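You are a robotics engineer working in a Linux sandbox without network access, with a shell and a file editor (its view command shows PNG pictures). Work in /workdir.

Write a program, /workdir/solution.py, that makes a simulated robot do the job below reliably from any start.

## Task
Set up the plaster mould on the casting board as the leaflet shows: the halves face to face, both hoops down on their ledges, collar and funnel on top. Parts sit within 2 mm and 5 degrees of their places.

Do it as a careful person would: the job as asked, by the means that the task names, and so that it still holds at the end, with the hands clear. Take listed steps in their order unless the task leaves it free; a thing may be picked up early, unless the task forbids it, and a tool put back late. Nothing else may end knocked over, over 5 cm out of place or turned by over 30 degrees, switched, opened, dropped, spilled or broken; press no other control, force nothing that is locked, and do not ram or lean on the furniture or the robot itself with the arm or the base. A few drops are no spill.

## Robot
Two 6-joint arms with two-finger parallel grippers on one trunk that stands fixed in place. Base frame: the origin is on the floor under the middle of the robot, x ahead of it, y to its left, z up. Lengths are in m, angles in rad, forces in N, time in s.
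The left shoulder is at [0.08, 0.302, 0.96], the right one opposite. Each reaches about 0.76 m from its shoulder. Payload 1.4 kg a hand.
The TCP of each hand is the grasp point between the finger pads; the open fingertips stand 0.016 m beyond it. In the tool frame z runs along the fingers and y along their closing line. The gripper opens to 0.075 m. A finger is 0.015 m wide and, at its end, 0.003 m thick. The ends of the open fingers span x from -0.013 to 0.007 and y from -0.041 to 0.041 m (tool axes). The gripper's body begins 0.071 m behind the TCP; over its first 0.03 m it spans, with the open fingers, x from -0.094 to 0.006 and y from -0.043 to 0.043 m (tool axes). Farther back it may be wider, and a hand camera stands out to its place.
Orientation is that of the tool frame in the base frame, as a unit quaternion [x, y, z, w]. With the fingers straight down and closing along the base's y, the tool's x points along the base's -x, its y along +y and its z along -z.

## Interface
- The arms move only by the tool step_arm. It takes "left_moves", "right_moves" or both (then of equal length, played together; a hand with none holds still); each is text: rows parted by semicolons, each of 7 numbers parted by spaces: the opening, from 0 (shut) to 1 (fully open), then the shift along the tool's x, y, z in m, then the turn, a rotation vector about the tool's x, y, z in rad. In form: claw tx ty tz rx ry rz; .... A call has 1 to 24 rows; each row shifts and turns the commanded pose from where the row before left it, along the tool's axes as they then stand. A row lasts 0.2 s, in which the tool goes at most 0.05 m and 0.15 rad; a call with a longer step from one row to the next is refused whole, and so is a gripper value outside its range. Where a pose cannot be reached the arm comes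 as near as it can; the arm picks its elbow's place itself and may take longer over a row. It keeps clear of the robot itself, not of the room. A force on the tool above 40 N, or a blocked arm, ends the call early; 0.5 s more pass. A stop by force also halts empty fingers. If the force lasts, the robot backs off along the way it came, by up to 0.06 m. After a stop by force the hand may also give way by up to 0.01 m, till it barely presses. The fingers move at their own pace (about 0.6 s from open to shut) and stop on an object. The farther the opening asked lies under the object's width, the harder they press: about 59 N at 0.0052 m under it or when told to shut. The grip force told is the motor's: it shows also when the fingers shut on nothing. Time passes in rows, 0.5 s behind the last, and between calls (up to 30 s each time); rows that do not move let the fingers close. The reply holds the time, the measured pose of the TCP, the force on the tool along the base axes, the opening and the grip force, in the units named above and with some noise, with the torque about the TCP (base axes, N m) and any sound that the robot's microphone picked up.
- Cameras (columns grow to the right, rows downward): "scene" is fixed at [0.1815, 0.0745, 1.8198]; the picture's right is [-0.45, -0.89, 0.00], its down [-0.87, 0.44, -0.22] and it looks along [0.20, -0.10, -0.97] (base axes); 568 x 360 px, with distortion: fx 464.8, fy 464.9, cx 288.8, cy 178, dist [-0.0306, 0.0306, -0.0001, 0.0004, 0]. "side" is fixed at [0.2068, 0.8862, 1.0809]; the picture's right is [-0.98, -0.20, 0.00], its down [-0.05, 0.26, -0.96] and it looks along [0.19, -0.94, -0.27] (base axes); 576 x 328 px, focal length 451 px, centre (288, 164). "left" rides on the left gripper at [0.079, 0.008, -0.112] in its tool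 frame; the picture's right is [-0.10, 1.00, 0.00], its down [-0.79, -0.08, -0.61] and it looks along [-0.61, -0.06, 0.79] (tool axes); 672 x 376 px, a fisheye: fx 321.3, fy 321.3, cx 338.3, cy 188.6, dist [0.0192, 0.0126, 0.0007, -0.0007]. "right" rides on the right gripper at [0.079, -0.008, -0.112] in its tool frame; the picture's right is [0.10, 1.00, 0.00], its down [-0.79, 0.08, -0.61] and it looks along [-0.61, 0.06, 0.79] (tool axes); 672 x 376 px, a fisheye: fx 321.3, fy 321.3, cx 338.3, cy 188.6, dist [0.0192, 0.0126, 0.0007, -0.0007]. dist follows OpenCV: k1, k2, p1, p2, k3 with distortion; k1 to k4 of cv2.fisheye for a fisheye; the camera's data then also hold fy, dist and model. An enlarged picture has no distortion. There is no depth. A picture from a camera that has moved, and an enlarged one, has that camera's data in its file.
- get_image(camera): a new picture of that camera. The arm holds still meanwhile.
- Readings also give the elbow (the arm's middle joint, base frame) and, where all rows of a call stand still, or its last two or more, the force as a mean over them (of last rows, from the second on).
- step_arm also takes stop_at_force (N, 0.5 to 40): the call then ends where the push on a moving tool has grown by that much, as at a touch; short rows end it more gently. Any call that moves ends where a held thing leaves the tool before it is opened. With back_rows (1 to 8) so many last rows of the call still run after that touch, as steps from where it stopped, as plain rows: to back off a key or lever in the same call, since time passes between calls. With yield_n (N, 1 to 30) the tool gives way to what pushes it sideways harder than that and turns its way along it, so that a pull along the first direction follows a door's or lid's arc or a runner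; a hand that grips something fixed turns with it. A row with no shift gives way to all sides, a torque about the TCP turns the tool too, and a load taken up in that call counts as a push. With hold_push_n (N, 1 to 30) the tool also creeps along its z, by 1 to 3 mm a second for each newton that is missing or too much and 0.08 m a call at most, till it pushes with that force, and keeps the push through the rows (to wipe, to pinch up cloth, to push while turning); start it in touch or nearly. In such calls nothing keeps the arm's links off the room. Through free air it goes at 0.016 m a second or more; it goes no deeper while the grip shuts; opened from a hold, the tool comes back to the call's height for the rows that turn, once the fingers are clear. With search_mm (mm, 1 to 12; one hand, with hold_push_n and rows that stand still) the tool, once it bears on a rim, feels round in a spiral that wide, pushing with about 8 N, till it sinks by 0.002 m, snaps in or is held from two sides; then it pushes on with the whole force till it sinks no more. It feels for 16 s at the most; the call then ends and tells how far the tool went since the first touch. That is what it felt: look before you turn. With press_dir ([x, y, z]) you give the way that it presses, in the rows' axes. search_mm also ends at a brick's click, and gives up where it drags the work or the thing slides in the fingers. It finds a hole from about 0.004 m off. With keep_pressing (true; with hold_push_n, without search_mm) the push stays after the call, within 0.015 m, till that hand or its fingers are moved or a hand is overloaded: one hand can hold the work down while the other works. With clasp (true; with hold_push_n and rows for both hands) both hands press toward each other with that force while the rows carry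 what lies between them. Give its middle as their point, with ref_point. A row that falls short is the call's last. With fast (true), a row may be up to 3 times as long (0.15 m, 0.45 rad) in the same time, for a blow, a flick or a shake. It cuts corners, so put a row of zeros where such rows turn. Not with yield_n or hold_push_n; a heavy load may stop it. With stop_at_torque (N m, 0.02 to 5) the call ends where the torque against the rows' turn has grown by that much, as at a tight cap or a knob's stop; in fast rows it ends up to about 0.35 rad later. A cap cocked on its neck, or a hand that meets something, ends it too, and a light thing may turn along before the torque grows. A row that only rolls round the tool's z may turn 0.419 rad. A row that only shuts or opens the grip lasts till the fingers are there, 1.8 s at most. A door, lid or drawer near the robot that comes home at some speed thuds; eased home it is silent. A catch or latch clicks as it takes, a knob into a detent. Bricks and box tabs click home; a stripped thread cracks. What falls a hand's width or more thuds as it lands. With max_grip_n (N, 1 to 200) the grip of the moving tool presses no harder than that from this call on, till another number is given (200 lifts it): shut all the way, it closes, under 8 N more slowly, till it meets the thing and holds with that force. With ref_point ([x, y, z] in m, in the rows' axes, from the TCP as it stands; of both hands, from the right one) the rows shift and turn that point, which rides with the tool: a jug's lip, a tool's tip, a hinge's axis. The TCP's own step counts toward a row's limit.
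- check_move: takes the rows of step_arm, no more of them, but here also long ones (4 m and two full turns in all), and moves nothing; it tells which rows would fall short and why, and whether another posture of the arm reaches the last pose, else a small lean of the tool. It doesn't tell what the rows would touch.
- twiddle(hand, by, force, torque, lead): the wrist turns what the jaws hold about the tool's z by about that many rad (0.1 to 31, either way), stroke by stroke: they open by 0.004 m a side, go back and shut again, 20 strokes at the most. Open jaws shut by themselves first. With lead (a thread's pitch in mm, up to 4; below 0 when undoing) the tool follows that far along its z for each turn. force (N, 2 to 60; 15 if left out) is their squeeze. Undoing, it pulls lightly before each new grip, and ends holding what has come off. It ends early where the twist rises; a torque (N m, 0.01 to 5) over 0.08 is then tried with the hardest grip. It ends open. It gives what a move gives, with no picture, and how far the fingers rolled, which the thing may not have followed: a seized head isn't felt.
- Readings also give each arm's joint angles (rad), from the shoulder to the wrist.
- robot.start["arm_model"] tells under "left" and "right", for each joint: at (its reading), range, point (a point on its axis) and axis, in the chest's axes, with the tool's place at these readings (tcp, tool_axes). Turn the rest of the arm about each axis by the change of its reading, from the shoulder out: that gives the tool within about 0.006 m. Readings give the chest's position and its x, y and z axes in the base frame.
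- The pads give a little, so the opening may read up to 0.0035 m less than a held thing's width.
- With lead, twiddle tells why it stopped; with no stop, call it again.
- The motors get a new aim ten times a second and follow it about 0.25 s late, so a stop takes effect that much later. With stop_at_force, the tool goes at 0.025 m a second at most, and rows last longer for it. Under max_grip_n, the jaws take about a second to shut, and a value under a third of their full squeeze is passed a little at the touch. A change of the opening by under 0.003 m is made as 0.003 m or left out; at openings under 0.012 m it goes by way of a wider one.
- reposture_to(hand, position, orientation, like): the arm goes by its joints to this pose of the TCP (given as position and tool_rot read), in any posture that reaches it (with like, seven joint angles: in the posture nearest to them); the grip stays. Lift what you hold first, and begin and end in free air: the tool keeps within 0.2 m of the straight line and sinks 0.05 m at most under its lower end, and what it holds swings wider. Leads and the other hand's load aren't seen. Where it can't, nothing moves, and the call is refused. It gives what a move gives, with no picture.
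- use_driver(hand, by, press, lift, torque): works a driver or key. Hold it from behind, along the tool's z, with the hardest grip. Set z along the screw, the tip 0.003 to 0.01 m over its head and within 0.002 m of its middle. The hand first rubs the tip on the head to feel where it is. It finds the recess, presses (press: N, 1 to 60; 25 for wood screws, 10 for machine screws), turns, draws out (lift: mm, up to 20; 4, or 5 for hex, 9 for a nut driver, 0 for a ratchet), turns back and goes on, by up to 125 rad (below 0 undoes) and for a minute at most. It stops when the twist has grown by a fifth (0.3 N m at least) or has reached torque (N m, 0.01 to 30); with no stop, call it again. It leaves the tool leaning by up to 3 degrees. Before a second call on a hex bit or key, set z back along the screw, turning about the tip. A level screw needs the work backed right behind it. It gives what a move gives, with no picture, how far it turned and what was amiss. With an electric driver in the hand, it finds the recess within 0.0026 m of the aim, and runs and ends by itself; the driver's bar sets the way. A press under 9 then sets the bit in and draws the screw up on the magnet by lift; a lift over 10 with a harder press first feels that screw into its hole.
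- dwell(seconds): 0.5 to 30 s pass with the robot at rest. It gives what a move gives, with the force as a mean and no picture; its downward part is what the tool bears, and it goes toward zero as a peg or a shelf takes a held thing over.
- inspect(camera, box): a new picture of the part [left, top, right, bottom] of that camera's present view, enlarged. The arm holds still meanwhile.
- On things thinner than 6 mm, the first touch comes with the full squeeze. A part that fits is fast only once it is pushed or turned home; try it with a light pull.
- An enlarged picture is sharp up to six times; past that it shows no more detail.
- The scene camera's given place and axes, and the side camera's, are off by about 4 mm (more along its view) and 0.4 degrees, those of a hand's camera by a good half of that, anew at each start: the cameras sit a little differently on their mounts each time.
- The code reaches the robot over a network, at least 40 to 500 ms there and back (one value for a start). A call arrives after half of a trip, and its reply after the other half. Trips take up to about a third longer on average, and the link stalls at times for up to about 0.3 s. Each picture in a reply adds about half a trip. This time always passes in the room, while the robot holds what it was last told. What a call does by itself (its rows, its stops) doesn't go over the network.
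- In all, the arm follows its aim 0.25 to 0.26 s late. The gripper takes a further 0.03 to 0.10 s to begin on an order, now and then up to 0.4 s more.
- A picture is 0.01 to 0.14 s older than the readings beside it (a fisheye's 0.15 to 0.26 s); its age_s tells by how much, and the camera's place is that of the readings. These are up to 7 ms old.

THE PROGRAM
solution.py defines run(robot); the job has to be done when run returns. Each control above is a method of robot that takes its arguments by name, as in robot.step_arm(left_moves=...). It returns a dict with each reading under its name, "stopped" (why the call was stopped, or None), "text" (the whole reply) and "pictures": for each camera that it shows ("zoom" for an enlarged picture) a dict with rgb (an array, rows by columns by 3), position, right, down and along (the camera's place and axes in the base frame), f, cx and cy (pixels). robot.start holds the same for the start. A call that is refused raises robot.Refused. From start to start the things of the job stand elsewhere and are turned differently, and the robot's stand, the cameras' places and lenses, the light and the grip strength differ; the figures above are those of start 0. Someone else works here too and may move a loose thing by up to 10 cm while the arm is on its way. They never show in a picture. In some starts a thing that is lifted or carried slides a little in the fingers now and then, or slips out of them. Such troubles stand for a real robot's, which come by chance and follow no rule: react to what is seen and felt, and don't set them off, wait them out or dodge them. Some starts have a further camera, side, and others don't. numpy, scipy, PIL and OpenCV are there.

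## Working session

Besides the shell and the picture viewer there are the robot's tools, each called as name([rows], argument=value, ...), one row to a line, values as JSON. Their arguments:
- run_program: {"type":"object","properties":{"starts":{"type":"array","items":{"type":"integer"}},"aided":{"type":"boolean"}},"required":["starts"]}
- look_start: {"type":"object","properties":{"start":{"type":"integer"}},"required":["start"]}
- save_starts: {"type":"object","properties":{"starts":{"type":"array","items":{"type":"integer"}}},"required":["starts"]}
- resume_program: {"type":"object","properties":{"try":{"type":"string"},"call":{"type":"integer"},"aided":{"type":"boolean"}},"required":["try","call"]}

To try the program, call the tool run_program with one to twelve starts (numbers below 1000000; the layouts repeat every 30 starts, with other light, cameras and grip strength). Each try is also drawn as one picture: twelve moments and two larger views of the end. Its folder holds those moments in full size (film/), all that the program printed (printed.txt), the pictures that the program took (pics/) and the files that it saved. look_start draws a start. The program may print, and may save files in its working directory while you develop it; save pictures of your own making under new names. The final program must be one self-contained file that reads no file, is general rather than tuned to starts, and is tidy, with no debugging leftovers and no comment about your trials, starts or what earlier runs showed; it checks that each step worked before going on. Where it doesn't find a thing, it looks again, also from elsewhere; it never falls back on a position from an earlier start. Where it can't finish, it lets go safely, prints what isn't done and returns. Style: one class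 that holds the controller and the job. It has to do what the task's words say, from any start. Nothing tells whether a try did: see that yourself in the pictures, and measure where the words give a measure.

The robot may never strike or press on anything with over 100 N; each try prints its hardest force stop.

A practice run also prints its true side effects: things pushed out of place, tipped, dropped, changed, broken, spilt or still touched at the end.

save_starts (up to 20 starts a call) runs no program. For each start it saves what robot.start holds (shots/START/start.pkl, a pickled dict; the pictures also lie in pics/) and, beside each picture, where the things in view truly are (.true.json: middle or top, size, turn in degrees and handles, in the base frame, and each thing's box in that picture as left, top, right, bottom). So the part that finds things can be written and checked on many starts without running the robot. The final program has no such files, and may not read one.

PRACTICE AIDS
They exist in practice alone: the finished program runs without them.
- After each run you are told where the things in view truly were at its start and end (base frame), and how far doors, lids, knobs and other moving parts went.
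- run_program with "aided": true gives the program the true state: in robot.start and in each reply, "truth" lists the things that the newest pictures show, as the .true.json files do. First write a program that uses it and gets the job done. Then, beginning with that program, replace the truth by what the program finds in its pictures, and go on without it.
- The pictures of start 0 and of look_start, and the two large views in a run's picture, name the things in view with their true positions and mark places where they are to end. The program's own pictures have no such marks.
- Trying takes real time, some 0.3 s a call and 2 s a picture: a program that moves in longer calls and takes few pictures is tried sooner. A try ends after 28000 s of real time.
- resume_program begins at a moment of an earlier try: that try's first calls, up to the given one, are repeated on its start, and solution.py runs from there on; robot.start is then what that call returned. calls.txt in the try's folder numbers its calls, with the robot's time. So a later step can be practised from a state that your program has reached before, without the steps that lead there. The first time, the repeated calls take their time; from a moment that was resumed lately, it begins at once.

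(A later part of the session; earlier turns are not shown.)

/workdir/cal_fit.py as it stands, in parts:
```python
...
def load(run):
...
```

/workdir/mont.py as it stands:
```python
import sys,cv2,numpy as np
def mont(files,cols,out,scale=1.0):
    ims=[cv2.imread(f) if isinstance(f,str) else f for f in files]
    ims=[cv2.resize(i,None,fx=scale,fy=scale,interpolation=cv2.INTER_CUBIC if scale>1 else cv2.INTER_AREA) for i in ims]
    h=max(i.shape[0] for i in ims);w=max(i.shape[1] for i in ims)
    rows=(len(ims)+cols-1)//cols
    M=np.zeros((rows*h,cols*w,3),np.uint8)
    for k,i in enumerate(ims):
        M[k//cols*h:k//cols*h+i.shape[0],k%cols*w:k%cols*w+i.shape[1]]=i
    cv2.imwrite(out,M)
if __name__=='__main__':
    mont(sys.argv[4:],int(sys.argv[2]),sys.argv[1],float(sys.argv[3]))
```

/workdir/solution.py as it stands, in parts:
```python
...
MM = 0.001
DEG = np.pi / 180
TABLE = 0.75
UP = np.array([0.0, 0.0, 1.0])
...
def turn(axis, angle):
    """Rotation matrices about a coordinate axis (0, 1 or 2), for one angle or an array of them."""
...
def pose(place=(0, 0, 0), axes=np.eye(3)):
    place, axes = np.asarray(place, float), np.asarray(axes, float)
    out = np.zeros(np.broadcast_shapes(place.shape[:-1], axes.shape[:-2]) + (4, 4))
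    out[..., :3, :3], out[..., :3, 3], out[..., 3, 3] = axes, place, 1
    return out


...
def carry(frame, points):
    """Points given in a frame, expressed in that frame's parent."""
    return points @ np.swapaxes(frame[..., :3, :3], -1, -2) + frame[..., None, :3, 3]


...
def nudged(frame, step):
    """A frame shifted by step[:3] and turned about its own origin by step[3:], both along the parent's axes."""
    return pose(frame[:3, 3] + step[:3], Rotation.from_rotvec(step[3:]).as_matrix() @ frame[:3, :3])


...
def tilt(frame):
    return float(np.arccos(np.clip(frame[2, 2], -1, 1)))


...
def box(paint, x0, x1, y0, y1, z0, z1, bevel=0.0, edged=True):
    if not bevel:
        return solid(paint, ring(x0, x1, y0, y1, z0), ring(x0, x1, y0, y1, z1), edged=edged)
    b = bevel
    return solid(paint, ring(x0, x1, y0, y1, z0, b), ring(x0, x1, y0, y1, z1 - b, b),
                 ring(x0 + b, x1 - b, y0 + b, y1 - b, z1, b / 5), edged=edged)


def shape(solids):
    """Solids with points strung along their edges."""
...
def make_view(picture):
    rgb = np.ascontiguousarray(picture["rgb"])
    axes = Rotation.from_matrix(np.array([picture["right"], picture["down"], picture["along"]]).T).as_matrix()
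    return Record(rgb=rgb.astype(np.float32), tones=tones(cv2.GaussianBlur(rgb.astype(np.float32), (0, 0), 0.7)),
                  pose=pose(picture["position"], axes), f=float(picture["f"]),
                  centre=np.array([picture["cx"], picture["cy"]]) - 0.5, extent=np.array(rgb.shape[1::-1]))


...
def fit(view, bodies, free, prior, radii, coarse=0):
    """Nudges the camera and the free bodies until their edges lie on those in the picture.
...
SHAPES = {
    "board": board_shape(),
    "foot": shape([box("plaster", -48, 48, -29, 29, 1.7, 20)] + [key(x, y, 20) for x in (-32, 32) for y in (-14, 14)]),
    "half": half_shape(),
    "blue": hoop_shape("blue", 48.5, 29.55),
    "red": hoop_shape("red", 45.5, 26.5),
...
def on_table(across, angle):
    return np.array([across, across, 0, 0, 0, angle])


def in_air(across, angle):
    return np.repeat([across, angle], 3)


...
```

View /workdir/runs/076_start301/film.png

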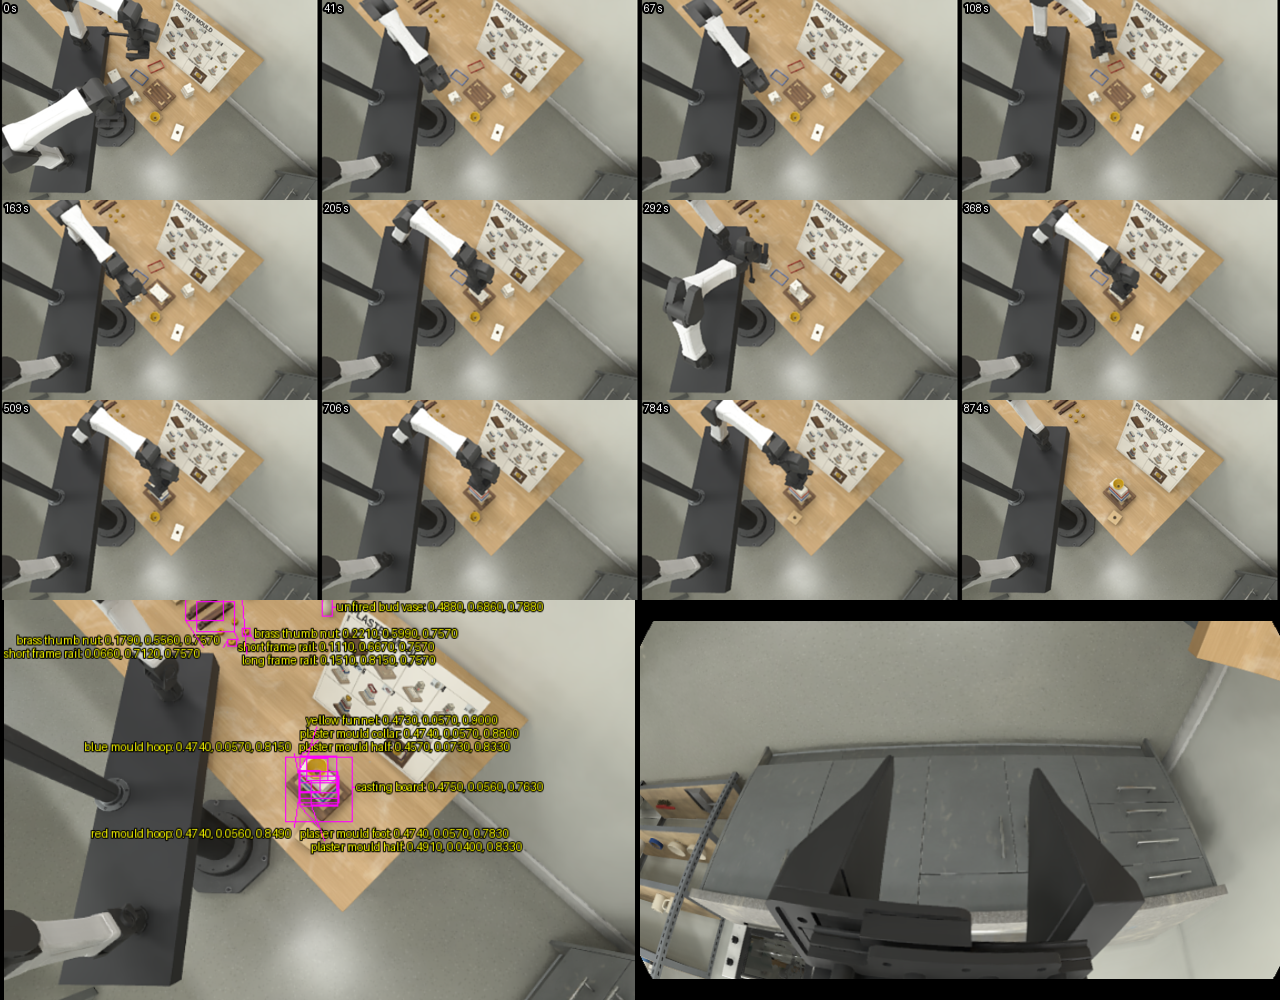

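```bash
cd /workdir && cat > t_meas.py <<'E'
import sys,json,glob
from solution import *
np.set_printoptions(precision=2,suppress=True,linewidth=200)
def pic(f):
    j=json.load(open(f));j['rgb']=cv2.imread(f[:-4]+'png')[:,:,::-1];return j
run,x,y,yaw=sys.argv[1],*map(float,sys.argv[2:5])
fs=sorted(glob.glob(f'runs/{run}/pics/*_zoom.json'),key=lambda f:int(f.split('/')[-1].split('_')[0]))
B=pose([x,y,TABLE],turn(2,yaw*DEG));F=B@pose([0,0,.0207]);H=F@pose([0,0,.02])
P=[('board',B),('foot',F),('half',H@pose([.024,0,0])),('half',H@pose(axes=turn(2,np.pi))@pose([.024,0,0])),('blue',H@pose([0,0,.0178])),('red',H@pose([0,0,.052])),('collar',H@pose([0,0,.08])),('funnel',H@pose([0,0,.086]))]
tab=Record(shape=shape([box("table",100,1500,-1500,1500,-100,0,edged=False)]),pose=pose(TABLE*UP))
rng=np.random.default_rng(0)
for f in fs[-int(sys.argv[5]):]:
    last=f==fs[-1];Q=P if last else P[:-1];best=None
    for k in range(14):
        v=make_view(pic(f));v.pose=nudged(v.pose,rng.normal(size=6)*in_air(5*MM,2*DEG)*(k>0))
        bodies=[Record(shape=SHAPES[n],pose=p) for n,p in Q]
        sp=[in_air(8*MM,3*DEG),np.full(6,1e-6)]+[on_table(1*MM,.7*DEG)+1e-6]*6+[np.r_[1.5*MM,1.5*MM,.2*MM,1*DEG,1*DEG,1e-6]]*last
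        r=fit(v,bodies+[tab],list(range(len(Q))),np.diag(np.concatenate(sp)**2),(15,9,5,3,3),coarse=100)
        sc=np.dot(r.counts,r.supports)
        if best is None or sc>best[0]: best=sc,r
    r=best[1]
    print(f.split('/')[-1],' '.join(f"{n}:{c}/{s:.2f}{(p[:2,3]-q[:2,3])/MM}" for (n,q),p,c,s in zip(Q,r.poses,r.counts,r.supports)))
    if last:
        m=carry(r.poses[-1],SHAPES['funnel'].middle[None])[0];print('funnel middle from board',(m[:2]-B[:2,3])/MM,'from collar',(m[:2]-r.poses[-2][:2,3])/MM,'tilt',tilt(r.poses[-1])/DEG)
E
python3 t_meas.py 076_start301 0.475 0.056 -44 2; python3 mont.py /tmp/m.png 2 0.8 runs/076_start301/pics/{515,519}_zoom.png
```

```text
515_zoom.json board:53/0.93[-0. -0.] foot:0/0.00[0. 0.] half:18/0.86[0.04 0.04] half:39/0.93[ 0.08 -0.12] blue:53/0.95[-0.04  0.06] red:181/0.96[ 0.54 -0.11] collar:229/0.75[-0.48  0.28]
519_zoom.json board:39/0.93[0. 0.] foot:0/0.00[0. 0.] half:20/0.87[-0.07 -0.07] half:1/0.00[0. 0.] blue:41/0.93[-0.21 -0.03] red:77/0.95[-0.03  0.04] collar:113/0.95[-0.13  0.06] funnel:170/0.92[-0.29 -0.09]
funnel middle from board [-0.16 -0.19] from collar [-0.03 -0.25] tilt 0.4058159961033457
```

View /tmp/m.png

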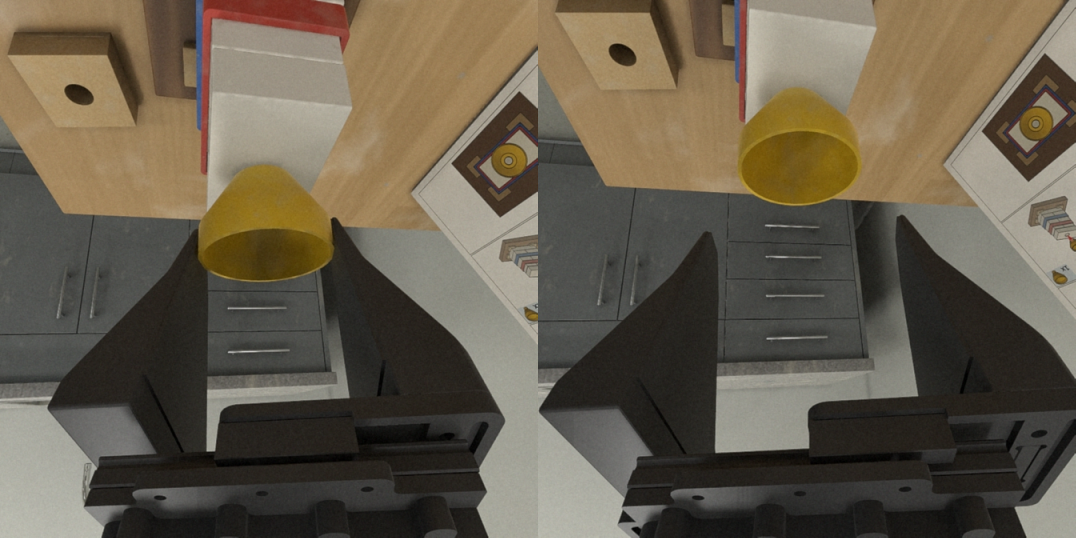

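```bash
cd /workdir && python3 t_meas.py 076_start301 0.475 0.056 -44 22 | awk '{print}' | sed -E 's/ +/ /g' | grep -E 'board:[0-9]{3}/0\.[89]' | cut -c1-230; md5sum solution.py /tmp/solution_final_e.py runs/076_start382/solution.py; python3 tidy.py
```

```text
423_zoom.json board:159/0.93[ 0. -0.] foot:3/0.50[-0.21 -0.06] half:0/0.00[0. 0.] half:121/0.96[-0.77 0.04] blue:128/0.98[-0.45 -0.08] red:116/0.97[-0.36 -0.2 ] collar:198/0.14[1.49 0.35]
427_zoom.json board:159/0.97[0. 0.] foot:7/0.70[0.09 0.02] half:0/0.00[0. 0.] half:123/0.97[-0.4 -0.06] blue:129/0.97[-0.05 -0.23] red:119/0.95[-0. -0.28] collar:224/0.64[ 0. -0.81]
444_zoom.json board:110/0.96[-0. -0.] foot:11/0.71[0.01 0.14] half:3/0.50[0.02 0.12] half:0/0.00[0. 0.] blue:0/0.00[0. 0.] red:0/0.00[0. 0.] collar:0/0.00[0. 0.]
515_zoom.json board:104/0.94[-0. -0.] foot:0/0.00[0. 0.] half:0/0.00[0. 0.] half:39/0.93[ 0.1 -0.07] blue:54/0.95[-0.1 0.01] red:181/0.96[ 0.43 -0.14] collar:193/0.71[-0.37 0.28]
80132d8921bec9b56f1b15787b7e844b  solution.py
80132d8921bec9b56f1b15787b7e844b  /tmp/solution_final_e.py
80132d8921bec9b56f1b15787b7e844b  runs/076_start382/solution.py
long lines [] trailing ws []
classes ['MouldJob']
unused top ['run'] dups []
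unused methods ['__init__']
[(1981, 'print(f"Trouble: {trouble}.")'), (2000, 'print("Not set up: " + ", ".join(self.un')]
```

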